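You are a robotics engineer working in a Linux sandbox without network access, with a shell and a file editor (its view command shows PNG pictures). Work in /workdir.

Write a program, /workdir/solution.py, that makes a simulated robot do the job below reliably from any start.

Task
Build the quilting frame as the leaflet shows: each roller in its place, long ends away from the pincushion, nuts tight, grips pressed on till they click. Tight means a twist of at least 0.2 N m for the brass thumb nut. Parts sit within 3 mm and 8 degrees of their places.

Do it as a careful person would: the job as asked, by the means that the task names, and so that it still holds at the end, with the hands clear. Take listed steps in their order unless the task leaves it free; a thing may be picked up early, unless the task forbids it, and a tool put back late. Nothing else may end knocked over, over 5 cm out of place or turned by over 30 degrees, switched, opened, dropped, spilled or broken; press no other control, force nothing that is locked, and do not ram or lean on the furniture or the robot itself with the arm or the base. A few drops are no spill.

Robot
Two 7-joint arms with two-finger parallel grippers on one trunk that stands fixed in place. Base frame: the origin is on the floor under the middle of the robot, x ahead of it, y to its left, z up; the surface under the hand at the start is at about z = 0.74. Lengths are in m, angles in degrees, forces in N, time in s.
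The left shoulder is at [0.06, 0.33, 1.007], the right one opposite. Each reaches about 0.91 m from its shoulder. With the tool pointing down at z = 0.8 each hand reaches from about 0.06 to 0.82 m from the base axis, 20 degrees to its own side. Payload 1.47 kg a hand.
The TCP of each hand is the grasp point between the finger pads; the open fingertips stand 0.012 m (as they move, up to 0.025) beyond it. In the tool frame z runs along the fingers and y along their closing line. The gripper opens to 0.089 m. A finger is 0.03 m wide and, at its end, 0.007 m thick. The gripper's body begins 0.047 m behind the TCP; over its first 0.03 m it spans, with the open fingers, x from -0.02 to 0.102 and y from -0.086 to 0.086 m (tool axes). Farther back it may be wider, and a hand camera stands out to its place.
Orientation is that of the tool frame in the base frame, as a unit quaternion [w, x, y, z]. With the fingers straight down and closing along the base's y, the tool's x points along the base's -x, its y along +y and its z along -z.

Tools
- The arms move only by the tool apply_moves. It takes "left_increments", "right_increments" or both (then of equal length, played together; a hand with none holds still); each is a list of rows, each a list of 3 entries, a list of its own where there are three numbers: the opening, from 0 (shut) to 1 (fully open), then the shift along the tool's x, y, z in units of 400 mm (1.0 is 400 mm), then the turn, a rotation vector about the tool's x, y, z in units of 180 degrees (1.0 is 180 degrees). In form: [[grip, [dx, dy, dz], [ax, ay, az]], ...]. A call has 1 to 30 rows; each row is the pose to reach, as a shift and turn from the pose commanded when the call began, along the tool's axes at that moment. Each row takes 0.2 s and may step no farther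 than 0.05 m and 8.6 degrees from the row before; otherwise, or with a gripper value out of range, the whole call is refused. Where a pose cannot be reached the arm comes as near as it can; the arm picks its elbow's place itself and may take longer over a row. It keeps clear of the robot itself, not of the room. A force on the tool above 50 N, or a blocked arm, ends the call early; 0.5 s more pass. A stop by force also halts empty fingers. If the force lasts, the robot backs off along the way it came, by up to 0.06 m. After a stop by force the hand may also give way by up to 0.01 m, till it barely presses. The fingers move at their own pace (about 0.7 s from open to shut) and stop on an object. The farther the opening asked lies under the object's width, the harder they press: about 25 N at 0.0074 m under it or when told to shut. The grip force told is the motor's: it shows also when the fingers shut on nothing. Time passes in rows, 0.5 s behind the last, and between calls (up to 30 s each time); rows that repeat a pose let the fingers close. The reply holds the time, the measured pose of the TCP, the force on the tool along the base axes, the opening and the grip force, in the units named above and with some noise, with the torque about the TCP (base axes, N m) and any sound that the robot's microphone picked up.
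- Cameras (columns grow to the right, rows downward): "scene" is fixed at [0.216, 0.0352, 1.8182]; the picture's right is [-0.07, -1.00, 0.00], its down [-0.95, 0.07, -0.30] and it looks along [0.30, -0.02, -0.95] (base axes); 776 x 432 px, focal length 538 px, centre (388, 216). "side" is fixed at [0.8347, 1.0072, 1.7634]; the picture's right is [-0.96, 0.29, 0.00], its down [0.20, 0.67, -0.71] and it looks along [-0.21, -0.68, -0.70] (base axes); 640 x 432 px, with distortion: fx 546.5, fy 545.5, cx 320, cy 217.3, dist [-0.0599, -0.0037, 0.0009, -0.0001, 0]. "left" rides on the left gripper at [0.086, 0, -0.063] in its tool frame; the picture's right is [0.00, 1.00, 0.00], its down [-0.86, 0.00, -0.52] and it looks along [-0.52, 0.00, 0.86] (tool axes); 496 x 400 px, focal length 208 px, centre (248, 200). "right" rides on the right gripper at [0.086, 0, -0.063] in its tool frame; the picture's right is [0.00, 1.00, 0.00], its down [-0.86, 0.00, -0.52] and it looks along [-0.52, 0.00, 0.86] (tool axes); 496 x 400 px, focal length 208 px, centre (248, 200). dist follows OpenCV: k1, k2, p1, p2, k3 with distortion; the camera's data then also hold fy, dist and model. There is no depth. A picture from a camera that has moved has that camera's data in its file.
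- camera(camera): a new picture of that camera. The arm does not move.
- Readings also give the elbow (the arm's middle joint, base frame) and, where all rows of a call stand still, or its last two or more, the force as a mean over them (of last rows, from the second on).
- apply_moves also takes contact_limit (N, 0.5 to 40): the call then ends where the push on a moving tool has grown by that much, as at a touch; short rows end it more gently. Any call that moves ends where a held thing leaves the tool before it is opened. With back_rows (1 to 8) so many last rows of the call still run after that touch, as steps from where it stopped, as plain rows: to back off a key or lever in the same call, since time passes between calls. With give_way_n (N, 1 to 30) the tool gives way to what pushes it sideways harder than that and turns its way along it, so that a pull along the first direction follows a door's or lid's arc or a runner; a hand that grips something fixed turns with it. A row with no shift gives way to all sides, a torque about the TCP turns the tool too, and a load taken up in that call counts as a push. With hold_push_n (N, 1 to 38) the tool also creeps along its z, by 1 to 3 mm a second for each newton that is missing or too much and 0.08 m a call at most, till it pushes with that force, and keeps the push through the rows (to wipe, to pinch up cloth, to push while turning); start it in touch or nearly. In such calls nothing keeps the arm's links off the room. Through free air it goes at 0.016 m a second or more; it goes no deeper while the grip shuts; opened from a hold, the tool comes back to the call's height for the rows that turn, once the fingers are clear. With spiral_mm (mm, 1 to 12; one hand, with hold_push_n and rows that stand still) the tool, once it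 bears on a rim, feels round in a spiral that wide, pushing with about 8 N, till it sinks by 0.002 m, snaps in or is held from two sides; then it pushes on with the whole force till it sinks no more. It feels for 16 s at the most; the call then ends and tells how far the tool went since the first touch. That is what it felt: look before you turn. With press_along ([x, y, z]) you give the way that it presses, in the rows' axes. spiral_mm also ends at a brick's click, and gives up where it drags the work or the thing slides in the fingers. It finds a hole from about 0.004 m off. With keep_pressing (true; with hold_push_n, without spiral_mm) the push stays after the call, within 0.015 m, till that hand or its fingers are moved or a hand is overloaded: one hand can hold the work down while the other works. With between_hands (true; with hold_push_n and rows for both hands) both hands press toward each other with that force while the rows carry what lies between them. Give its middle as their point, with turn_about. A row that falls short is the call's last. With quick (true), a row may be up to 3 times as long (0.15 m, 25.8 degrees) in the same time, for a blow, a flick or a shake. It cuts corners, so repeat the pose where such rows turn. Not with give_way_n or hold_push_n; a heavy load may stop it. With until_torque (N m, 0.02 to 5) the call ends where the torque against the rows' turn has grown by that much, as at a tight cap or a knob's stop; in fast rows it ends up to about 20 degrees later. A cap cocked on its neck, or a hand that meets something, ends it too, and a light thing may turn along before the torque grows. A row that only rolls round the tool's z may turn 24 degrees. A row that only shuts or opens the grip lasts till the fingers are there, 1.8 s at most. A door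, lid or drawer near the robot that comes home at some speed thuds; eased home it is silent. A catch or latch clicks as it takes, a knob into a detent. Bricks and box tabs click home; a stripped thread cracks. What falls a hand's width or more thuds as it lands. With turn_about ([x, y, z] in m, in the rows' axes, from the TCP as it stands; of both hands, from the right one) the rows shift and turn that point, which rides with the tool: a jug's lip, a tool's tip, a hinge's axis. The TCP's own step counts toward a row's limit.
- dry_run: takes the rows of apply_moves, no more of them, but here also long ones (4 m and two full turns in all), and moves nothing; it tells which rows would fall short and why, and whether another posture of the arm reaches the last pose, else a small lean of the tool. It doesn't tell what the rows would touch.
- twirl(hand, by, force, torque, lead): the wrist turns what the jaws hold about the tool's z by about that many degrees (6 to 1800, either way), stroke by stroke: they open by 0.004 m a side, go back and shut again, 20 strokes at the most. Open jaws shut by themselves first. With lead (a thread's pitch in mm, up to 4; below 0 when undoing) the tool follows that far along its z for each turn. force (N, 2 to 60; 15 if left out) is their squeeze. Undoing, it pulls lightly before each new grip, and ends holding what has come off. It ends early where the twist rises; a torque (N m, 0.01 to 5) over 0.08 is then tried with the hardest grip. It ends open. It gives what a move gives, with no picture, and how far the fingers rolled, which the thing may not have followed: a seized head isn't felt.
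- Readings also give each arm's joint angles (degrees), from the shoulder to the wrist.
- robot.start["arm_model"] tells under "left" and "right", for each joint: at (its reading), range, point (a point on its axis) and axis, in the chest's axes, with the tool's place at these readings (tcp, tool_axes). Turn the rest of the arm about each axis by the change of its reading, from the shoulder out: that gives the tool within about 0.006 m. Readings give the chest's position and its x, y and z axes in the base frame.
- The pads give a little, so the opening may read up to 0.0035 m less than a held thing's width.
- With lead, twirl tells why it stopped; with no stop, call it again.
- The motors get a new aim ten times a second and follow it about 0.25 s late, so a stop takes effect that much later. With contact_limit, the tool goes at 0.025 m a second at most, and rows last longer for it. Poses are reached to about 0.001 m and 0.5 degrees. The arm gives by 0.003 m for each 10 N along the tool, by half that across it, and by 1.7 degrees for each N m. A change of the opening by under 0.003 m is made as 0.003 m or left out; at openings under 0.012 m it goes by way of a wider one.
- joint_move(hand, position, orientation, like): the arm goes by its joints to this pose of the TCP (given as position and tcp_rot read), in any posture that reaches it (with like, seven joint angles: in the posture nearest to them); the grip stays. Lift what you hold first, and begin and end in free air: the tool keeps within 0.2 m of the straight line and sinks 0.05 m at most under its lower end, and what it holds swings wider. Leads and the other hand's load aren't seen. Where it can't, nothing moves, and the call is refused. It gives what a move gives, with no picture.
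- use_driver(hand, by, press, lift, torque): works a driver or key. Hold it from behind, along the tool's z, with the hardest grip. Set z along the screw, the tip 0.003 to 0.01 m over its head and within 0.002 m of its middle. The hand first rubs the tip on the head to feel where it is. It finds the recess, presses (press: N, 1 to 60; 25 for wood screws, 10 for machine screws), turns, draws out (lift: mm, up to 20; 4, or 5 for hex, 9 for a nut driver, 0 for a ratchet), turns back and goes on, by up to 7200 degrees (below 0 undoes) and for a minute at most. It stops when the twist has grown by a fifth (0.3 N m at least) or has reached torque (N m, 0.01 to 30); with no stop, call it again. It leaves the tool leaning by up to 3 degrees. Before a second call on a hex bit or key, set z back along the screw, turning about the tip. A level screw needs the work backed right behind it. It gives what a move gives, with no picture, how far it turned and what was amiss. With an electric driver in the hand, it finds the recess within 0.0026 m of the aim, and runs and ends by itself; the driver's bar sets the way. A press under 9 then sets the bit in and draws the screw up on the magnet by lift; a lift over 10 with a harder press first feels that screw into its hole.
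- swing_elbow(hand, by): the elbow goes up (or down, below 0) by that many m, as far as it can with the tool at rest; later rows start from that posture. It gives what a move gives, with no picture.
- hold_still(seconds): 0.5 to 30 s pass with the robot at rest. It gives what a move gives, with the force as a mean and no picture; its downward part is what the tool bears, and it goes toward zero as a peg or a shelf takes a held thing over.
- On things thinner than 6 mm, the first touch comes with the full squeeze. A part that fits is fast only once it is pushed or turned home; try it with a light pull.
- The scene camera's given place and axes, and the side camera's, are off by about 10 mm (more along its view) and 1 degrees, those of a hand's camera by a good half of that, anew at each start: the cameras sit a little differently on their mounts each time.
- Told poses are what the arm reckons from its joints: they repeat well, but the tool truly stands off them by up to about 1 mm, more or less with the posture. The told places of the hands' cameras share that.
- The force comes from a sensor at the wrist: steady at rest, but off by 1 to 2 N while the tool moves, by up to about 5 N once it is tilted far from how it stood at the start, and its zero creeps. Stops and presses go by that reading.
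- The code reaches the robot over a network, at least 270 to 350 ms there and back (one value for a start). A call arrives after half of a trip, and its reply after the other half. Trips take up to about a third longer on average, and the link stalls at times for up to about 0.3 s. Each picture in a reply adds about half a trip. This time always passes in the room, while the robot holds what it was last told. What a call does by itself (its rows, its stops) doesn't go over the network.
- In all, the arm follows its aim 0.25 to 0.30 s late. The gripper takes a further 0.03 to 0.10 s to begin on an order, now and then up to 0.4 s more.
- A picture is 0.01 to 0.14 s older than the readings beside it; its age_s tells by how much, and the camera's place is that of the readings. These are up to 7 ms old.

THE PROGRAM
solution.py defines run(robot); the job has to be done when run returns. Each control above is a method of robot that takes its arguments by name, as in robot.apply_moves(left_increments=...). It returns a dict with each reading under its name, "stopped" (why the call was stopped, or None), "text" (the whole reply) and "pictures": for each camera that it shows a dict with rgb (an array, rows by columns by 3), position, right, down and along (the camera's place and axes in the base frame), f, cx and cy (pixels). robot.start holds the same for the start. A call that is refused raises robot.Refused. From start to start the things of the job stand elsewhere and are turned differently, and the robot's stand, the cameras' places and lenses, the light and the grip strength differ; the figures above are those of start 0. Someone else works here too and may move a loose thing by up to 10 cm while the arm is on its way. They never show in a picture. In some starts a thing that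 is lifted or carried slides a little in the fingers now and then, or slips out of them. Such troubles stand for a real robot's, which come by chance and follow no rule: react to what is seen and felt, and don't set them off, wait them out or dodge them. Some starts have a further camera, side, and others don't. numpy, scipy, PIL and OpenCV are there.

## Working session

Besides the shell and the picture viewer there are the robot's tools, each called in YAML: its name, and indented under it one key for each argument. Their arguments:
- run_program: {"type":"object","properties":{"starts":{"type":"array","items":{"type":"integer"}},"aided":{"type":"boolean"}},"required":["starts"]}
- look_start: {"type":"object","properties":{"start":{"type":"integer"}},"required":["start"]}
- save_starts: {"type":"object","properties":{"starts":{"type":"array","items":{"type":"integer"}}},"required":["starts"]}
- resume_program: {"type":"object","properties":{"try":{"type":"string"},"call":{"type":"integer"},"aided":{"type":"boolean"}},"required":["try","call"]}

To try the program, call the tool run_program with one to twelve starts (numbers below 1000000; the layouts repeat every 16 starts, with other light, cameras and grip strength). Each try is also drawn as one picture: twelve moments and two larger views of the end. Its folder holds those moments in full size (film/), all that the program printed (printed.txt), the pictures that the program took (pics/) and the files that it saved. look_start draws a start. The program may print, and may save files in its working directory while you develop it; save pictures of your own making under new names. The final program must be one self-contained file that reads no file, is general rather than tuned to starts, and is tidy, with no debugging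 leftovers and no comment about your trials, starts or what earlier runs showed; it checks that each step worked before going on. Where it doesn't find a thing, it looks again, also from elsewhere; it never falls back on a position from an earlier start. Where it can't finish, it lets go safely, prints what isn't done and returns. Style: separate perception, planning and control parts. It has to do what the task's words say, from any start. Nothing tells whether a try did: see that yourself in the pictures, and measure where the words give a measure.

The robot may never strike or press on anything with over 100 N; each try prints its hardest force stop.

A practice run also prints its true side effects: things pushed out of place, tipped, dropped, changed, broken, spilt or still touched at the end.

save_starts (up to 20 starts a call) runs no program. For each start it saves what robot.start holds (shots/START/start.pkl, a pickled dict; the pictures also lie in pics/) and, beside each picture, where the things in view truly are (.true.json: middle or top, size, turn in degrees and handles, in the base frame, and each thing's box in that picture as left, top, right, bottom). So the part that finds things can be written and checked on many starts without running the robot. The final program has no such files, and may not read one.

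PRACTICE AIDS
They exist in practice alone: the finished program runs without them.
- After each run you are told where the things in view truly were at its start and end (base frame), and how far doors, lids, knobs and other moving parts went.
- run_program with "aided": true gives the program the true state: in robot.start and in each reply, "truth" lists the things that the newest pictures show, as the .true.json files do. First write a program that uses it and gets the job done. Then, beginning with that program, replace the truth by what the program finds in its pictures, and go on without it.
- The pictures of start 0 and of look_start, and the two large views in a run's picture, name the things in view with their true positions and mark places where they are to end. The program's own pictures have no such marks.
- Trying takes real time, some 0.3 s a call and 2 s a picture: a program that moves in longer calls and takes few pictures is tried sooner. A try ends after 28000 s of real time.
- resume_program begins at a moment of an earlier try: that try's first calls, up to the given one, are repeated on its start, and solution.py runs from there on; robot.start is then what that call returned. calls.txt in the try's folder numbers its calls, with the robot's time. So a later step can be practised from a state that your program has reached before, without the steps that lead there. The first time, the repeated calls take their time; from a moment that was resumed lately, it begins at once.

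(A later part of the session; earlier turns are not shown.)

```bash
cd /workdir; cat src/2_models.py src/7_arm.py
```

```text
# ======================================================================================
# Models of the hand and of the parts
# ======================================================================================

FULL_OPENING = 0.0888
DESIGN_MOUNT = make_pose((0.086, 0, -0.063), turn(Y, -31.12) @ turn(Z, 90))
# Straight stretches of the outline of one open finger, in mm in the tool frame.
FINGER_LINES = (((-12.46, 43.54, -23), (-12.46, 43.54, 6)), ((-9, 43.86, 10.06), (10.5, 43.86, 10.06)),
                ((16.07, 47, 9.66), (16.07, 50.3, 9.66)), ((17.27, 50.14, 8.5), (17.27, 50.14, -3.5)),
                ((10.11, 56.46, -8), (10.11, 56.46, -24)))


def tip_length(opening):
    """How far the fingertips stand beyond the TCP: they swing on parallel links."""
    return np.sqrt(0.055 ** 2 - (opening / 2 - 0.009) ** 2) - 0.031


def finger_solids(opening):
    """Pads, fingers and links of both sides, in the tool frame."""
    y, z = opening / 2, tip_length(opening)
    one_side = (((-0.016, y, z - 0.017), (0.016, y + 0.007, z)),
                ((-0.016, y, z - 0.040), (0.016, y + 0.012, z - 0.017)),
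                ((-0.019, y + 0.001, z - 0.055), (0.019, y + 0.027, z - 0.038)),
                ((-0.020, max(0.012, y - 0.02), -0.085), (0.020, max(0.062, y + 0.042), z - 0.055)))
    return [Solid(np.multiply(low, (1, s, 1)), np.multiply(high, (1, s, 1))) for low, high in one_side for s in (1, -1)]


HOUSING = Solid((-0.039, -0.062, -0.150), (0.039, 0.062, -0.080))
PALM_SOLIDS = (HOUSING, Solid((-0.020, -0.045, -0.085), (0.020, 0.045, -0.047)),
               Solid((-0.046, -0.046, -0.250), (0.046, 0.046, -0.150), 2),
               Solid((0.066, -0.020, -0.090), (0.106, 0.020, -0.045)),
               Solid((0.035, -0.010, -0.150), (0.095, 0.010, -0.090)))

TABLE, MAT = 0.740, 0.746  # heights of the two surfaces that loose parts lie on
BOARD, LEG, CHEEK, BAR, NUT, GRIP = 0.020, 0.040, 0.034, 0.012, 0.015, 0.0204  # heights of the parts
STUD_TOP = 0.122
NUT_START = 0.005  # how high over its seat a nut meets the thread
# The base's frame: its origin is under the board's middle, and x points away from the ring.
STUD_X, STUD_Y = (-0.080, 0.140), 0.0782
RING_X = -0.130
NOTCH_PITCH, NOTCH = 0.046, 0.012
AXLE_Z = BOARD + LEG + CHEEK - NOTCH + 0.005
SHORT_END, LONG_END = 0.1225, 0.1365  # from the middle of a roller's body
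ROLLER_X, GRIP_SOCKET, RACK_LIFT = 0.030, 0.0115, 0.008
MAT_HALF = np.array([0.163, 0.418])
BOARD_HALF = np.array([0.160, 0.095])


def base_shape():
    shape = Shape(0.003).block(*BOARD_HALF, BOARD - 0.002)
    # The board's lower edges merge with its shadow.
    shape.edges = shape.edges[shape.edges[:, 0, 2] > 0.001]
    for x, y in itertools.product(STUD_X, (STUD_Y, -STUD_Y)):
        shape.rod(np.array([x, y, 0]), 2, BOARD, STUD_TOP, 0.0028, (False, False))
    return shape.circle(np.array([RING_X, 0, BOARD + 0.0023]), 0.0252, Z)


def cheek_shape():
    ends = [0.0925] + [x + d for x in (NOTCH_PITCH, 0, -NOTCH_PITCH) for d in (NOTCH / 2, -NOTCH / 2)] + [-0.0925]
    teeth = list(zip(ends[::2], ends[1::2]))
    top = [p for a, b in teeth for p in ((a, CHEEK - NOTCH), (a, CHEEK), (b, CHEEK), (b, CHEEK - NOTCH))]
    shape = Shape().prism([(-0.0925, 0), (0.0925, 0)] + top[1:-1], 0.010)
    shape.solids = [Solid((-0.0925, -0.010, 0), (0.0925, 0.010, CHEEK - NOTCH))]
    shape.solids += [Solid((a, -0.010, 0), (b, 0.010, CHEEK)) for a, b in teeth]
    return bored(shape, (STUD_Y, -STUD_Y), CHEEK, 0.0035)


def bored(shape, places, height, radius):
    for x in places:
        shape.circle(x * X + height * Z, radius, Z, hole=True).circle(x * X, radius, -Z, hole=True)
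    return shape


def roller_shape():
    shape = Shape(0.003).rod(ORIGIN, 0, -0.089, 0.089, 0.013)
    shape.rod(ORIGIN, 0, -0.0987, -0.089, 0.012, (True, False)).rod(ORIGIN, 0, 0.089, 0.0987, 0.012, (False, True))
    return shape.rod(ORIGIN, 0, -SHORT_END, -0.0987, 0.005, (True, False)).rod(ORIGIN, 0, 0.0987, LONG_END, 0.005, (False, True))


def nut_shape():
    shape = Shape(0.0012).rod(ORIGIN, 2, 0.005, NUT, 0.0125).rod(ORIGIN, 2, 0, 0.005, 0.008, (True, False))
    return bored(shape, [0], NUT, 0.0034)


def grip_shape():
    return Shape(0.0015).rod(ORIGIN, 2, 0, 0.0172, 0.0156).rod(ORIGIN, 2, 0.0172, GRIP, 0.0134, (False, True))


def rack_shape():
    shape = Shape()
    shape.solids = [Solid((x - 0.008, -0.090, -0.021), (x + 0.008, 0.090, 0)) for x in (-0.060, 0.060)]
    return shape


@dataclass(frozen=True, eq=False)
class Rest:
    """A way for a part to lie."""
    rotation: np.ndarray
    period: float = 360  # the turn about the vertical after which it looks the same; 0 for any turn
    handicap: float = 0.0  # by how much it has to fit a picture better than the usual way
    lift: float = 0.0  # how high over the ground something holds it
    at_step: bool = False  # only where the ground has a step
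    mark: Shape = None  # an edge that has to show
    roll: float = 0  # by how much a long part has fallen over
    propped: bool = False  # on something else, and so askew


@dataclass(frozen=True, eq=False)
class Kind:
    """A kind of part. Its z axis is up as it stands, and the jaws close on it along its y axis."""
    name: str
    count: int
    shape: Shape
    colour: str
    width: float
    bite: float  # the height of the point between the pads
    depth: float  # how far the fingertips should pass that point
    rests: tuple
    long: bool = False  # long along x; the others are round about z
    coloured: slice = field(default_factory=lambda: slice(None))  # which solids have the colour
    fallen: tuple = None  # of a long part that has fallen over: its upright kind, and that kind's frame in this one

    @property
    def upright(self):
        return self.fallen[0] if self.fallen else self

    def middle(self):
        corners = np.concatenate([solid.corners for solid in self.shape.solids[self.coloured]])
        return (corners.min(0) + corners.max(0)) / 2


@functools.lru_cache(maxsize=None)
def fallen_over(kind, roll):
    """A long part on its side or its back counts as a kind of its own, whose z axis is up again."""
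    if not roll:
        return kind
    _, width, height = np.ptp(kind.shape.corners() @ turn(X, roll).T, axis=0)
    frame = make_pose(height / 2 * Z - turn(X, roll) @ kind.middle, turn(X, roll))
    return replace(kind, shape=Shape().include(kind.shape, frame), width=width, bite=0.55 * height, depth=0.007,
                   rests=(Rest(np.eye(3)),), fallen=(kind, frame))


def propped_rests(kind):
    """The ways for a long part to lie across something."""
    return [Rest(turn(Y, slope), 360, rest.handicap + 0.05, lift, roll=rest.roll, propped=True)
            for rest in kind.rests if not rest.lift and rest.roll < 180
            for slope, lift in itertools.product((0, 8, -8, 16, -16), (0, 0.02))]


STANDING, FLAT = Rest(np.eye(3), 0), Rest(np.eye(3), 180)
SOCKET = Shape(0.001).circle(ORIGIN, 0.005, -Z, hole=True)
BASE, RACK = base_shape(), rack_shape()
RING = Solid((RING_X - 0.026, -0.026, BOARD), (RING_X + 0.026, 0.026, BOARD + 0.005), 2)
LEGS = Kind("leg", 4, bored(Shape(0.0012).rod(ORIGIN, 2, 0, LEG, 0.0108), [0], LEG, 0.0036), "walnut",
            0.0216, 0.029, 0.008, (STANDING, Rest(turn(Y, 90), 180, 0.03)))
CHEEKS = Kind("cheek", 2, cheek_shape(), "beech", 0.020, 0.018, 0.009,
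              (FLAT, Rest(np.eye(3), 360, 0.04, roll=90), Rest(np.eye(3), 180, 0.10, roll=180)), long=True)
ROLLERS = tuple(Kind(f"{colour} roller", 1, roller_shape(), colour, 0.026, 0.0, 0.007,
                     (Rest(np.eye(3), lift=RACK_LIFT), Rest(np.eye(3), 360, 0.04)), long=True, coloured=slice(1))
                for colour in ("blue", "white", "green"))
BARS = Kind("bar", 2, bored(Shape().block(0.0925, 0.010, BAR), (STUD_Y, -STUD_Y), BAR, 0.0035), "walnut",
            0.020, 0.008, 0.005, (FLAT, Rest(np.eye(3), 180, 0.05, roll=90)), long=True)
NUTS = Kind("nut", 4, nut_shape(), "brass", 0.0256, 0.010, 0.007,
            (STANDING, Rest(turn(Y, 90), 360, 0.04), Rest(turn(Y, 180), 0, 0.04), Rest(turn(Y, 44), 360, 0.04),
             Rest(turn(Y, 22), 360, 0.06, at_step=True)))
GRIPS = Kind("grip", 3, grip_shape(), "black", 0.0316, 0.013, 0.006,
             (STANDING, Rest(turn(Y, 90), 360, 0.08), Rest(turn(Y, 180), 0, -0.08, mark=SOCKET)))
PINCUSHION = Kind("pincushion", 1, Shape(0.0015).rod(ORIGIN, 2, 0, 0.0187, 0.020).ball(0.024 * Z, 0.019, 0.014), "red",
                  0.040, 0.014, 0.006, (STANDING, Rest(turn(Y, 90), 360, 0.08)), coloured=slice(1, None))
KINDS = ROLLERS + (CHEEKS, BARS, PINCUSHION, LEGS, NUTS, GRIPS)


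@dataclass(frozen=True, eq=False)
class Seat:
    """The place of a part on the frame. The part goes on against its own z axis."""
    kind: Kind
    pose: np.ndarray  # in the base's frame
    entry: float  # how far short of its place the part first meets the frame
    drop: float  # how far short of its place it may be let go
    landmark: Shape  # what to aim by, in the base's frame


def studs_shape(places, above):
    shape = Shape(0.001)
    for x, y in places:
        if above < 0.095:
            shape.rod(np.array([x, y, 0]), 2, above, 0.099, 0.0025, (False, False), 0.003)
        shape.rod(np.array([x, y, 0]), 2, max(above, 0.101), STUD_TOP - 0.001, 0.003, (False, True))
    return shape


def leaflet_steps():
    """The seats of the parts, step by step as the leaflet shows them."""
    studs = list(itertools.product(STUD_X, (STUD_Y, -STUD_Y)))
    cheek_z, bar_z, nut_z = np.cumsum([BOARD + LEG, CHEEK, BAR])

    def on_stud(kind, z, drop):
        return [Seat(kind, make_pose((x, y, z)), STUD_TOP - z, drop, studs_shape([(x, y)], max(z, 0.07))) for x, y in studs]

    def on_two_studs(kind, z, drop):
        return [Seat(kind, make_pose((x, 0, z), turn(Z, 90)), STUD_TOP - z, drop, studs_shape([(x, STUD_Y), (x, -STUD_Y)], max(z, 0.07)))
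                for x in STUD_X]

    cheeks = on_two_studs(CHEEKS, cheek_z, 0.003)
    notches = Shape().include(CHEEKS.shape, cheeks[0].pose).include(CHEEKS.shape, cheeks[1].pose)
    rollers = [Seat(kind, make_pose((ROLLER_X, y, AXLE_Z)), 0.019, 0.003, notches) for kind, y in zip(ROLLERS, (NOTCH_PITCH, 0, -NOTCH_PITCH))]
    grips = [Seat(GRIPS, roller.pose @ make_pose((LONG_END - GRIP_SOCKET, 0, 0), turn(Y, 90)), GRIP_SOCKET, 0.0,
                  Shape(0.0008).rod(roller.pose[:3, 3], 0, 0.121, LONG_END, 0.005, (False, True))) for roller in rollers]
    ring = Shape(0.002).circle(np.array([RING_X, 0, BOARD + 0.0023]), 0.0252, Z)
    pincushion = Seat(PINCUSHION, make_pose((RING_X, 0, BOARD)), 0.005, 0.002, ring)
    return [on_stud(LEGS, BOARD, 0.016), cheeks, rollers, on_two_studs(BARS, bar_z, 0.007), on_stud(NUTS, nut_z, 0.007), grips, [pincushion]]


# ======================================================================================
# Control
# ======================================================================================

class Setback(Exception):
    """A step did not work; it may be tried again."""
    gravity = 1  # how much of the patience with a step it uses up


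class Refusal(Setback):
    """The robot would not make a move."""


class Slip(Setback):
    """A part has left the hand at a point."""

    def __init__(self, message, point):
        super().__init__(message)
        self.point = point


class FrameLost(Setback):
    """The frame does not show where it was."""


class Impasse(Setback):
    """No part for a step can be found and taken."""
    gravity = 4


class Arm:
    """Moves one arm and keeps its latest readings."""

    def __init__(self, robot, side):
        self.robot, self.side = robot, side
        self.kinematics = Kinematics(robot.start, side)
        self.mount = Mount()
        self.asked_opening = FULL_OPENING
        self.held = None  # the part in the hand, with its pose in the tool's frame
        self.other = None
        self.engaged = False  # whether it has to stay where it is while the other arm works
        self.refused = []  # postures that the robot would not go to
        self.read(robot.start)
        self.home = self.joints
        self.free_force = self.force  # what the sensor read when the hand was last in free air

    def read(self, reply):
        def own(name):
            return np.array(reply[f"{self.side}_{name}"])

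        self.tcp = own("position")  # as measured; the pose is the commanded one wherever that is known
        self.pose = make_pose(self.tcp, Rotation.from_quat(np.roll(own("tcp_rot"), -1)).as_matrix())
        self.joints, self.opening = own("joint angles"), float(own("opening"))
        self.force, self.torque = own("ft_force"), own("torque")
        self.heard = " ".join(line for line in reply["text"].splitlines() if line.startswith("heard"))

    def call(self, control, **arguments):
        """Runs a control of the robot and tells why it was stopped, if it was."""
        try:
            reply = getattr(self.robot, control)(**arguments)
        except self.robot.Refused as refusal:
            raise Refusal(f"the {self.side} arm refused a move: {refusal}") from refusal
        self.read(reply)
        if reply["stopped"]:
            self.other.read(reply)
        if self.held and self.opening < self.held.kind.width - 0.007:
            lost, self.held = self.held, None
            raise Slip(f"the {lost.kind.name} slipped out of the {self.side} hand", carry(self.pose, lost.middle()))
        return reply["stopped"]

    def load_points(self):
        return carry(self.held.pose, part_points(self.held.kind)) if self.held else np.zeros((0, 3))

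    def row(self, pose, opening):
        step = inverse(self.pose) @ pose
        return [float(np.clip(opening / FULL_OPENING, 0, 1)), (step[:3, 3] / 0.4).tolist(), (turn_vector(step[:3, :3]) / 180).tolist()]

    def send(self, poses, **options):
        return self.call("apply_moves", **{f"{self.side}_increments": [self.row(pose, self.asked_opening) for pose in poses]}, **options)

    def play(self, poses, opening=None, **options):
        """Plays one row for each pose. Tells whether it ended at a touch or a twist; any other stop is a setback."""
        self.asked_opening = self.asked_opening if opening is None else opening
        for k in range(0, len(poses), 30):
            start, rows = self.pose, poses[k:k + 30]
            stopped = self.send(rows, **options)
            if stopped and "row's line" in stopped:
                self.pose = nearest_on_way([start] + rows, self.pose[:3, 3])
            if stopped and "contact_limit" not in options and not ("until_torque" in options and "torque" in stopped):
                raise Setback(f"the {self.side} arm was {stopped}")
            if stopped:
                return True
            if gap(self.pose, rows[-1])[0] > 0.012:
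                raise Setback(f"the {self.side} arm fell short")
            self.pose = rows[-1]
        return False

    def move(self, *targets, step=0.025, wait=0, **options):
        """Goes straight from pose to pose, by a step a row at most, and then waits for so many rows."""
        poses = []
        for start, target in zip((self.pose,) + targets, targets):
            distance, angle = gap(start, target)
            count = max(1, int(np.ceil(max(distance / step, angle / 7))))
            poses += [between(start, target, (k + 1) / count) for k in range(count)]
        return self.play(poses + poses[-1:] * wait, **options)

    def shift(self, by, **options):
        return self.move(shifted(self.pose, by), **options)

    def set_opening(self, opening):
        self.play([self.pose] * 2, opening)

    def press(self, way, force):
        """Pushes against a way with a force and takes the push back again. Tells whether something clicked."""
        idle = self.force
        self.send([self.pose] * 15, hold_push_n=force, press_along=(self.pose[:3, :3].T @ -way).tolist())
        clicked = "snap" in self.heard or "click" in self.heard
        for _ in range(6):
            push = (self.force - idle) @ way
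            if push > 2:
                self.send([shifted(self.pose, 0.0007 * push * share * way) for share in (0.33, 0.67, 1, 1)])
        return clicked

    def let_go(self, way=Z):
        """Opens a little and draws back."""
        self.held = None
        self.set_opening(self.opening + 0.006)
        self.shift(0.03 * way, step=0.01, wait=2)

    def loosen(self):
        """Opens the fingers a little if they squeeze something that is not theirs to carry."""
        if not self.held and self.opening > self.asked_opening + 0.003:
            self.set_opening(self.opening + 0.008)

    def rise(self):
        """Goes straight up till the hand and its load can pass over everything. A load that is stuck is let go."""
        start, above = self.pose, travel_pose(self.pose, self.load_points())
        if above[2, 3] < start[2, 3] + 0.002:
            return
        first = shifted(start, min(0.006, above[2, 3] - start[2, 3]) * Z)
        if not self.held:
            self.move(first, above)
        elif self.move(first, wait=2) or self.free_force[2] - self.force[2] > 5 or self.move(above, step=0.005, contact_limit=5):
            self.shift(-0.002 * Z)
            self.let_go()
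            self.rise()

    def joint_move(self, joints, pose):
        quaternion = np.roll(Rotation.from_matrix(pose[:3, :3]).as_quat(), 1)
        return self.call("joint_move", hand=self.side, position=pose[:3, 3].tolist(), orientation=quaternion.tolist(), like=joints.tolist())

    def swing_to(self, joints, pose=None, halvings=2):
        """Goes to a posture by the joints, in shorter swings if need be, and back again if something is in the way."""
        before = self.joints, self.pose
        pose = self.kinematics.forward(joints) if pose is None else pose
        try:
            stopped = self.joint_move(joints, pose)
        except Refusal:
            if not halvings:
                raise
            self.swing_to((self.joints + joints) / 2, None, halvings - 1)
            return self.swing_to(joints, pose, halvings - 1)
        if stopped:
            self.joint_move(*before)
        if stopped or gap(self.pose, pose)[0] > 0.012:
            raise Setback(f"the {self.side} arm did not arrive: {stopped}")
        self.pose, self.free_force = pose, self.force

    def picture(self):
        return dict(self.robot.camera(camera=self.side)["pictures"][self.side], tcp=self.tcp)

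    def look(self):
        view = View(self.picture(), self.mount, self.opening, self.side)
        self.pose = view.tool
        return view
```

```bash
cd /workdir; cat src/4_detection.py
```

```text
def mat_grey(view, region):
    """The colour of the mat: the middle of the nearly neutral pixels in a region of the picture."""
    pixels = view.smooth[region & ~view.fingers]
    tint = np.abs(np.diff(np.log(pixels + 4), axis=1))
    pixels = pixels[(tint[:, 0] < 0.17) & (tint[:, 1] < 0.2) & (pixels[:, 1] > 45)]
    return np.median(pixels, axis=0) if len(pixels) > 300 else np.full(3, 120.0)


def colour_classes(view, grey):
    """For each colour how much of it each pixel has. Colours are taken relative to the mat's grey."""
    levels = np.log((view.smooth + 4) / (grey + 4))
    red, yellow, light = levels[..., 0] - levels[..., 1], levels[..., 1] - levels[..., 2], levels[..., 1]
    neutral = (np.abs(red) < 0.11) & (np.abs(yellow) < 0.15)
    brass = (yellow > 0.6) & (red < 0.55) & (yellow > 1.7 * np.abs(red))
    classes = {
        "grey": neutral & (light > -0.8) & (light < 0.4),
        "white": neutral * np.clip((light - 0.05) / 0.3, 0, 1.5),
        "black": (np.abs(red) < 0.14) * (np.abs(yellow) < 0.2) * np.clip((-light - 0.1) / 0.6, 0, 2),
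        "beech": (red > 0.08) & (yellow > red) & ~brass,
        "walnut": (red > 0.11) & (red < 0.55) & (yellow < red) & (yellow > 0.1 * red) & (light < 0.15),
        "brass": brass | (view.smooth[..., 1] > 243),
        "red": (red > 0.45) & (yellow < 0.4 * red),
        "green": (red < -0.15) & (yellow > 0.13),
        "blue": (red < -0.08) & (yellow < -0.18),
    }
    return {name: np.float32(amount) for name, amount in classes.items()}


def disc(radius):
    return cv2.getStructuringElement(cv2.MORPH_ELLIPSE, (2 * radius + 1,) * 2)


def grown(mask, pixels):
    return cv2.dilate(np.uint8(mask), disc(pixels)).astype(bool)


class Grid:
    """Square cells over a rectangle of the table, x down the rows and y along them."""

    def __init__(self, low, high, cell):
        self.low, self.cell = np.array(low[:2], float), cell
        self.size = np.ceil((np.array(high[:2]) - self.low) / cell).astype(int) + 1

    def points(self, z):
        xy = self.low + self.cell * np.moveaxis(np.mgrid[:self.size[0], :self.size[1]], 0, -1)
        return np.concatenate([xy, np.full(xy.shape[:2] + (1,), z)], -1)

    def cells(self, points):
        index = np.clip(np.rint((points[..., :2] - self.low) / self.cell).astype(int), 0, self.size - 1)
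        return index[..., 0], index[..., 1]

    def paint(self, image, corners, value):
        at = (corners[:, 1::-1] - self.low[::-1]) / self.cell
        cv2.fillConvexPoly(image, cv2.convexHull(np.round(at * 8).astype(np.int32)), value, shift=3)

    def footprint(self, solids, pose):
        mask = np.zeros(self.size, np.uint8)
        for solid in solids:
            self.paint(mask, carry(pose, solid.corners), 1)
        return mask.astype(bool)


def level_map(grid, z, sights):
    """Lays sights on a level plane: +1 speaks for their colour, -1 against it."""
    points, total, weight = grid.points(z), 0, 0
    for sight in sights:
        at = np.float32(np.clip(sight.view.project(points), -9, 9999))
        seen = cv2.remap(np.float32(sight.usable), at, None, cv2.INTER_NEAREST) / ((points - sight.view.eye) ** 2).sum(-1) ** 2
        total, weight = total + seen * (2 * cv2.remap(sight.amount, at, None, cv2.INTER_LINEAR) - 1), weight + seen
    return np.float32(total / np.maximum(weight, 1e-6))


def footprint_peaks(grid, evidence, solids, yaws, rim, count, least):
    """The places and turns at which a footprint has the most evidence inside and the least round it."""
    radius = grid.cell * np.ceil((max(np.linalg.norm(s.corners[:, :2], axis=1).max() for s in solids) + rim) / grid.cell)
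    patch, scores = Grid((-radius, -radius), (radius - 1e-9, radius - 1e-9), grid.cell), []
    for yaw in yaws:
        inner = patch.footprint(solids, make_pose(ORIGIN, turn(Z, yaw)))
        outer = grown(inner, round(rim / grid.cell)) & ~inner
        scores.append(cv2.filter2D(evidence, -1, np.float32(inner / inner.sum() - outer / outer.sum()) / 2, borderType=cv2.BORDER_CONSTANT))
    best, best_yaw, peaks = np.max(scores, axis=0), np.argmax(scores, axis=0), []
    while len(peaks) < count and best.max() > least:
        cell = np.unravel_index(best.argmax(), best.shape)
        peaks.append((grid.low + grid.cell * np.array(cell), yaws[best_yaw[cell]], float(best[cell])))
        best[grown(grid.footprint(solids, make_pose((*peaks[-1][0], 0), turn(Z, peaks[-1][1]))), 2)] = -9
    return peaks


def edge_strength(view):
    """For each pixel how surely an edge runs through it."""
    slopes = np.stack([cv2.Sobel(view.smooth, cv2.CV_32F, *order) for order in ((1, 0), (0, 1))], -1)
    return np.float32(np.clip(np.sqrt((slopes ** 2).sum((-1, -2))) / 50, 0, 1))


def outline_peaks(grid, evidence, outline, yaws, allowed, count):
    """The allowed places, and the turns, at which the points of an outline have the most evidence."""
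    radius = grid.cell * np.ceil(np.linalg.norm(outline[:, :2], axis=1).max() / grid.cell)
    patch, scores = Grid((-radius, -radius), (radius - 1e-9, radius - 1e-9), grid.cell), []
    for yaw in yaws:
        kernel = np.zeros(patch.size, np.float32)
        np.add.at(kernel, patch.cells(outline @ turn(Z, yaw).T), 1 / len(outline))
        scores.append(cv2.filter2D(evidence, -1, kernel, borderType=cv2.BORDER_CONSTANT))
    best, best_yaw = np.where(allowed, np.max(scores, axis=0), -9), np.argmax(scores, axis=0)
    for _ in range(count):
        cell = np.unravel_index(best.argmax(), best.shape)
        yield grid.low + grid.cell * np.array(cell), yaws[best_yaw[cell]]
        cv2.circle(best, (int(cell[1]), int(cell[0])), round(0.012 / grid.cell), -9, -1)


class Sight:
    """How much of one colour each pixel of a view has, and which pixels can be trusted."""

    def __init__(self, view, amount, usable):
        self.view, self.amount, self.usable = view, amount, usable

    def match(self, solids, pose, search=0.0):
        """How much more of the colour lies inside a silhouette than round it, less if much of it is hidden.

        The silhouette is shifted by up to `search` metres; the best shift is told in pixels.
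        """
        scale = self.view.focal / max(0.05, self.view.in_camera(pose[:3, 3])[2])
        rim, slack = max(2, round(0.004 * scale)), round(search * scale)
        mask = self.view.silhouette(solids, pose)
        x, y, w, h = cv2.boundingRect(np.uint8(mask))
        if w * h < 25:
            return 0.0, np.zeros(2)
        inner = np.pad(mask[y:y + h, x:x + w], rim)
        outer = grown(inner, rim) & ~inner
        pad = rim + slack
        corner = np.float32([[1, 0, pad - x], [0, 1, pad - y]])
        usable, amount = (cv2.warpAffine(np.float32(image), corner, (w + 2 * pad, h + 2 * pad)) for image in (self.usable, self.amount))
        seen_in, seen_out, sum_in, sum_out = (cv2.matchTemplate(image, np.float32(region), cv2.TM_CCORR)
                                              for image in (usable, usable * amount) for region in (inner, outer))
        scores = np.minimum(1, sum_in / (seen_in + 5) - sum_out / (seen_out + 5)) * np.minimum(1, 1.5 * seen_in / inner.sum())
        scores -= 0.03 * (np.mgrid[-slack:slack + 1, -slack:slack + 1] ** 2).sum(0) / max(1, slack) ** 2
        return float(scores.max()), np.array(np.unravel_index(scores.argmax(), scores.shape))[::-1] - slack


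@dataclass(eq=False)
class Part:
    kind: Kind
    pose: np.ndarray
    score: float = 0.0

    def middle(self):
        return carry(self.pose, self.kind.middle)


ON_A_LEVEL = np.array([0.010, 0.010, 0.0005, 0.3, 0.3, 10])
ASKEW = np.array([0.010, 0.010, 0.003, 7, 7, 10])
PROPPED = np.array([0.010, 0.010, 0.010, 10, 7, 10])
STILL_THERE, FOUND, SURE = 0.5, 0.55, 0.78  # means of silhouette match and edge support


class Scene:
    """What is known of the mat, the frame, the rollers' rack and the loose parts."""

    def __init__(self):
        self.mat = self.base = self.rack = None
        self.filled = []  # the seats that have their parts
        self.loose = []
        self.misses = []  # the tool's poses in failed tries to take something or to set it down
        self.last_seen = None  # where a part was before it went missing

    def frame(self):
        """The base with everything that has been put on it."""
        shape = Shape().include(BASE, np.eye(4))
        for seat in self.filled:
            shape.include(seat.kind.shape, seat.pose)
        return shape

    def fixtures(self):
        return [(self.frame(), self.base)] + ([] if self.rack is None else [(RACK, self.rack)])

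    def over_mat(self, points, border=0.0):
        return np.all(np.abs(carry(inverse(self.mat), points)[..., :2]) < MAT_HALF + border, -1)

    def over_table(self, points, border=0.0):
        """The table ends a little in front of the mat, and the leaflet stands behind it."""
        local = carry(inverse(self.mat), points)
        return (local[..., 0] > -MAT_HALF[0] - 0.04 - border) & np.all(np.abs(local[..., :2]) < MAT_HALF + (0.1, 0.2), -1)

    def ground(self, points, border=0.0):
        """The height of the table, the mat or the board under each point."""
        over_board = np.all(np.abs(carry(inverse(self.base), points)[..., :2]) < BOARD_HALF + border, -1)
        return np.where(over_board, MAT + BOARD, np.where(self.over_mat(points, border), MAT, TABLE))

    def lies_flat(self, part):
        """Whether a part is sure to lie on one level. One that does not stays askew between the pads."""
        ground = self.ground(carry(part.pose, part.kind.shape.corners()), 0.002)
        even = np.ptp(ground) == 0 or (ground.max() <= MAT and self.over_mat(part.middle(), -0.01))
        return part.kind in ROLLERS or (even and (not part.kind.long or angle_between(part.pose[:3, 2], Z) < 3))

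    def colours(self, view):
        if not hasattr(view, "colours"):
            points = view.on_mat_level
            region = np.all(np.abs(points[..., :2] - (0.55, 0)) < (0.18, 0.5), -1) if self.mat is None else self.over_mat(points)
            view.colours = colour_classes(view, mat_grey(view, region))
        return view.colours

    def find_mat(self, views):
        shape = Shape(0.005).block(*MAT_HALF, MAT - TABLE)
        grid = Grid((0.15, -0.7), (1.05, 0.8), 0.005)
        evidence = level_map(grid, MAT, [Sight(v, self.colours(v)["grey"], ~v.fingers) for v in views])
        evidence = cv2.morphologyEx(evidence, cv2.MORPH_CLOSE, np.ones((3, 11)))
        peaks = footprint_peaks(grid, evidence, shape.solids, range(-9, 10, 3), 0.025, 1, 0.2)
        for xy, yaw, _ in peaks:
            shape.edges = shape.edges[shape.edges[:, 0, 2] > MAT - TABLE - 1e-6]
            self.mat = fit_shape(views, shape, make_pose((*xy, TABLE), turn(Z, yaw)), ON_A_LEVEL, (6, 4, 3)).pose
        return bool(peaks)

    def grid(self, cell):
        return Grid(self.mat[:2, 3] - MAT_HALF - (0.08, 0.2), self.mat[:2, 3] + MAT_HALF + (0.1, 0.2), cell)

    def find_base(self, views):
        """Finds the board as the place where the mat does not show, and its way round by the studs and the ring."""
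        grid, frame = self.grid(0.005), self.frame()
        sights = [Sight(v, 1 - self.colours(v)["grey"], ~v.fingers & self.over_mat(v.on_mat_level, -0.003)) for v in views]
        peaks = footprint_peaks(grid, level_map(grid, MAT + BOARD / 2, sights), BASE.solids[:1], range(0, 180, 4), 0.02, 2, 0.2)
        fits = [fit_shape(views, frame, make_pose((*xy, MAT), turn(Z, yaw + half)), ON_A_LEVEL, (10, 6, 4, 3, 2))
                for xy, yaw, _ in peaks for half in (0, 180)]
        best = max(fits, key=lambda fit: fit.support, default=None)
        if best is None or best.support < 0.35:
            return False
        self.base = best.pose
        return True

    def covered(self, view, parts):
        """The pixels that show the hand, what stands on the board, or one of some parts."""
        covered = view.fingers | view.silhouette(self.frame().solids[1:] + [RING], self.base)
        for part in parts:
            covered |= view.silhouette(part.kind.shape.solids, part.pose)
        return covered

    def sight(self, view, kind, others):
        """A view's evidence for a kind of part, less the hand, the other things and backgrounds of its colour."""
        covered, points, amount = self.covered(view, others), view.on_mat_level, self.colours(view)[kind.colour]
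        alike = np.zeros_like(covered)
        if kind.colour in ("black", "white", "walnut"):
            alike = ~self.over_table(points, -0.003)
        if kind.colour == "beech":
            alike = ~self.over_mat(points, -0.003) | grown(view.silhouette(BASE.solids[:1], self.base), 1)
            if self.rack is not None:
                alike |= view.silhouette(RACK.solids, self.rack)
        return Sight(view, amount, ~covered & ~(alike & (amount > 0.3)))

    def forget_moved(self, view, held=None):
        """Strikes off the loose parts that a view should show and does not."""
        things = self.loose + ([Part(held.kind, view.tool @ held.pose)] if held else [])
        silhouettes = {part: view.silhouette(part.kind.shape.solids, part.pose) for part in things}
        cover, sights = np.sum(list(silhouettes.values()), axis=0), {}
        for part in list(self.loose):
            solids = part.kind.shape.solids[part.kind.coloured]
            if norm(view.eye - part.middle()) > 0.36 or not view.clear_of_hand(carry(part.pose, solids[0].corners)).all():
                continue
            if part.kind not in sights:
                sights[part.kind] = self.sight(view, part.kind, [])
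            sight = Sight(view, sights[part.kind].amount, sights[part.kind].usable & (cover == silhouettes[part]))
            if sight.usable[silhouettes[part]].mean() > 0.7 and sight.match(solids, part.pose, 0.004)[0] < 0.3:
                self.loose.remove(part)

    def track_frame(self, view, hiding=()):
        """Follows the frame, which slides a little as it is worked on. Tells whether it was seen."""
        frame, spread = self.frame(), np.array([0.008, 0.008, 0.0002, 0.05, 0.05, 3])
        fit = fit_shape([view], frame, self.base, spread, (5, 3, 2, 1.5), others=hiding)
        if fit.support < 0.6:
            starts = [shifted(self.base, turn(Z, angle) @ X * 0.009) for angle in range(0, 360, 60)]
            fit = max([fit] + [fit_shape([view], frame, start, spread, (7, 4, 3, 2, 1.5), others=hiding) for start in starts], key=lambda f: f.support)
        if fit.support < 0.4 or fit.count < 60:
            return False
        self.base = make_pose((*fit.pose[:2, 3], MAT), turn(Z, heading(fit.pose[:3, 0])))
        return True

    def locate(self, view, seat, hiding):
        """The pose of a seat, by its landmark."""
        spread = np.array([0.0015, 0.0015, 0.0001, 0.02, 0.02, 0.5])
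        axes = np.eye(3)
        if seat.kind is GRIPS:
            spread, axes = np.array([0.001, 0.0015, 0.0005, 0.02, 0.02, 0.02]), self.base[:3, :3]
        fit = fit_shape([view], seat.landmark, self.base, spread, (2.5, 2, 1.5, 1.5), axes, hiding)
        return (fit.pose if fit.support > 0.4 and fit.count > 8 else self.base) @ seat.pose

    def height_over_seat(self, view, seat):
        """How far short of its seat a part is, or None if it is not there."""
        pose = self.base @ seat.pose
        spread = np.array([0.001, 0.001, 0.004, 0.5, 1.5, 0.5])
        if seat.kind is NUTS:  # it may sit cocked on the start of the thread
            spread = np.array([0.0015, 0.0015, 0.004, 6, 6, 0.5])
        fits = [fit_shape([view], seat.kind.shape, shifted(pose, rise * pose[:3, 2]), spread, (3, 2, 1.5, 1.5), pose[:3, :3], self.fixtures())
                for rise in (0, 0.006, 0.012)]
        best = max(fits, key=lambda fit: fit.support)
        if best.support > 0.4 and best.count > 15:
            return carry(inverse(pose), best.pose[:3, 3])[2]
        if seat.kind is NUTS and self.sight(view, NUTS, []).match(NUTS.shape.solids, shifted(pose, NUT_START * Z), 0.004)[0] > 0.5:
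            return NUT_START
        return None

    def missing(self, kind):
        return kind.count - sum(thing.kind.upright is kind for thing in self.filled + self.loose)

    def misses_near(self, point):
        return sum(norm(miss[:2, 3] - point[:2]) < 0.035 for miss in self.misses)

    def add_part(self, part, least):
        """Takes up a part that shows well enough and is not one that is known already."""
        new = part and part.score > least and all(norm(part.middle() - other.middle()) > 0.015 for other in self.loose)
        self.loose += [part] if new else []
        return new

    def find_parts(self, views, kinds=KINDS):
        """Looks for the parts that are not accounted for."""
        grid = self.grid(0.003)
        for kind in kinds:
            if self.missing(kind) <= 0:
                continue
            solids = kind.shape.solids[kind.coloured]
            z = MAT + kind.rests[0].lift + kind.middle[2] - kind.shape.corners()[:, 2].min()
            evidence = level_map(grid, z, [self.sight(view, kind, self.loose) for view in views])
            yaws = range(0, 180, 4) if kind.long else [0]
            for xy, yaw, _ in footprint_peaks(grid, evidence, solids, yaws, 0.008, self.missing(kind) + 3, 0.2):
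                point = np.array([*xy, z])
                for chosen in best_views(views, carry(make_pose(point - kind.middle, turn(Z, yaw)), solids[0].corners)):
                    if self.missing(kind) <= 0 or self.add_part(Examination(self, chosen, kind, point, self.loose).best(yaw), FOUND):
                        break
            rollers = [part for part in self.loose if part.kind in ROLLERS]
            if self.rack is None and len(rollers) == 3:
                self.rack = make_pose(np.mean([part.middle() for part in rollers], axis=0), rollers[0].pose[:3, :3])

    def find_by_outline(self, view, kind):
        """Looks for a long part by its edges: on the table or the board its colour does not set it off."""
        centre, found = view.on_level(view.centre, MAT), []
        grid, colour = Grid(centre - 0.25, centre + 0.25, 0.002), self.colours(view)[kind.colour] * ~self.covered(view, self.loose)
        edges = Sight(view, edge_strength(view) * grown(colour, 2), ~grown(view.fingers, 3))
        for rest, ground in itertools.product(kind.rests[:2], (TABLE, MAT + BOARD)):
            lying = fallen_over(kind, rest.roll)
            points = lying.shape.edges[:, 0]
            top = points[points[:, 2] > points[:, 2].max() - 1e-6]
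            allowed = (np.abs(self.ground(grid.points(0)) - ground) < 0.01) & self.over_table(grid.points(0))
            for xy, yaw in outline_peaks(grid, level_map(grid, ground + top[0, 2], [edges]), top, np.arange(0, rest.period, 3), allowed, 3):
                guess = Part(lying, make_pose((*xy, ground), turn(Z, yaw)))
                part = Examination(self, [view], kind, guess.middle(), self.loose).confirm(guess)
                if part and colour[view.silhouette(lying.shape.solids, part.pose)].mean() > 0.7:
                    found.append(replace(part, score=part.score - rest.handicap))
        self.add_part(max(found, key=lambda part: part.score, default=None), 0.6)


class Examination:
    """Compares some views with the ways in which a kind of part may lie near a point."""

    def __init__(self, scene, views, kind, point, others):
        self.scene, self.views, self.kind, self.point = scene, views, kind, point
        self.sights = [scene.sight(view, kind, others) for view in views]
        near = [part for part in others if norm(part.middle() - point) < 0.06 + 0.1 * (kind.long + part.kind.long)]
        self.hiding = scene.fixtures() + [(part.kind.shape, part.pose) for part in near]

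    def settled(self, kind, rest, yaw, point):
        """The pose in which a part rests with its middle on the first view's ray through a point."""
        eye, rotation = self.views[0].eye, turn(Z, yaw) @ rest.rotation
        offsets = (np.r_[kind.shape.corners(), kind.shape.edges[::3, 0]] - kind.middle) @ rotation.T
        for _ in range(2):
            ground = self.scene.ground(point + offsets, -0.004)
            if not kind.long:  # too short to lean on the board
                ground = np.minimum(ground, max(MAT, self.scene.ground(point)))
            z = (ground - offsets[:, 2]).max() + rest.lift
            point = eye + (point - eye) * (z - eye[2]) / (point[2] - eye[2])
        return make_pose(point - rotation @ kind.middle, rotation)

    def guess(self, rest, yaw):
        """The part at a pose where its silhouette covers its colour, scored by how well it does."""
        view, kind = self.views[0], fallen_over(self.kind, rest.roll)
        solids, pose = kind.shape.solids[kind.coloured], self.settled(kind, rest, yaw, self.point)
        score, shift = self.sights[0].match(solids, pose, 0.012)
        middle = carry(pose, kind.middle)
        pose = self.settled(kind, rest, yaw, view.on_level(view.project(middle) + shift, middle[2]))
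        return Part(kind, pose, np.mean([score] + [sight.match(solids, pose, 0.002)[0] for sight in self.sights[1:]]))

    def fitted(self, part, spread, handicap=0.0, least_match=0.0):
        """The part moved onto the pictures' edges, with its score; None if too little of it shows."""
        kind = part.kind
        fit = fit_shape(self.views, kind.shape, part.pose, spread, (4, 3, 2, 1.5, 1.5), others=self.hiding)
        match = np.mean([sight.match(kind.shape.solids[kind.coloured], fit.pose)[0] for sight in self.sights])
        return Part(kind, fit.pose, (fit.support + max(match, least_match)) / 2 - handicap) if fit.count > 15 else None

    def confirm(self, part):
        """A part, fitted from where it is thought to lie. Its edges will do if a shadow spoils its colour."""
        level = np.abs(part.pose[2, :3]).max() > np.cos(np.radians(1.5))
        return self.fitted(part, ON_A_LEVEL if level else ASKEW, 0.02, 0.55)

    def as_resting(self, rest, guess):
        """A guess, fitted; None if what is seen rules that way of lying out."""
        kind = guess.kind
        uneven = not rest.lift and np.ptp(self.scene.ground(carry(guess.pose, kind.shape.solids[0].corners))) > 0
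        if guess.score < 0.25 or (rest.at_step and not uneven):
            return None
        spread = PROPPED if rest.propped else ASKEW if uneven and (kind.long or rest.period) else ON_A_LEVEL
        part = self.fitted(guess, spread, rest.handicap)
        if part and rest.mark and fit_shape(self.views, rest.mark, part.pose, ON_A_LEVEL / 10, (2, 1.5)).support < 0.7:
            return None
        return None if part and rest.at_step and angle_between(part.pose[:3, 2], Z) < 13 else part

    def likeliest(self, rests, yaw, count):
        """Fits of so many of the best guesses for some ways of lying."""
        step = 180 if self.kind.long else 22.5
        guesses = [(rest, self.guess(rest, yaw + angle)) for rest in rests for angle in np.arange(0, max(1, rest.period), step)]
        guesses.sort(key=lambda guess: -guess[1].score)
        return list(filter(None, (self.as_resting(*guess) for guess in guesses[:count])))

    def best(self, yaw, known=None):
        """The part as it fits the pictures best, or None."""
        found = [part for rest in self.kind.rests for part in self.likeliest([rest], yaw, 3)]
        if known:
            found += filter(None, [self.confirm(known)])
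        if self.kind.long and found and max(part.score for part in found) < SURE:
            found += self.likeliest(propped_rests(self.kind), yaw, 6)
        return max(found, key=lambda part: part.score, default=None)


def best_views(views, points):
    """For each camera its one or two nearest views that show some points, the camera with the nearest first."""
    shown = sorted(((norm(v.eye - points.mean(0)) / share ** 2, k) for k, v in enumerate(views)
                    if (share := v.clear_of_hand(points).mean()) > 0.5))
    by_camera = {}
    for _, k in shown:
        by_camera.setdefault(views[k].side, []).append(views[k])
    return [chosen[:2] for chosen in by_camera.values()]


def held_pose(view, held):
    """The pose of a held part in the tool's frame. It may have slid down or tipped between the pads.

    The fingers hide much of a small part, so its picture counts no more than where it was taken.
    """
    kind, pose, axes = held.kind, view.tool @ held.pose, view.tool[:3, :3]
    bite = carry(view.tool, (tip_length(kind.width) - kind.depth) * Z)
    down = -Z if axes[2, 2] < -0.7 else axes[:, 2]
    spread = np.array([0.0015, 0.0004, 0.0004, 0.3, 1.5, 0.3] if kind.long else [0.0005, 0.0003, 0.0001, 0.1, 0.1, 0.1])
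    found = []
    for slide, tip in itertools.product((0, 0.004, 0.008, 0.013), (0, -5, 5, -11, 11) if kind.long else (0,)):
        start = shifted(turned(pose, turn(axes[:, 1], tip), bite), slide * down)
        fit = fit_shape([view], kind.shape, start, spread, (3, 2, 1.5, 1.5), axes)
        found.append((fit.support - 0.12 * bool(slide or tip), between(start, fit.pose, 1 if kind.long else 0.5)))
    return inverse(view.tool) @ max(found, key=lambda option: option[0])[1]


def locate_nut(views, guess, height_spread):
    """The foot of a nut that sits on its stud."""
    fit = fit_shape(views, NUTS.shape, make_pose(guess), np.array([0.003, 0.003, height_spread, 0.1, 0.1, 0.1]), (5, 3, 2, 1.5, 1.5))
    return fit.pose[:3, 3] if fit.support > 0.4 else guess
```

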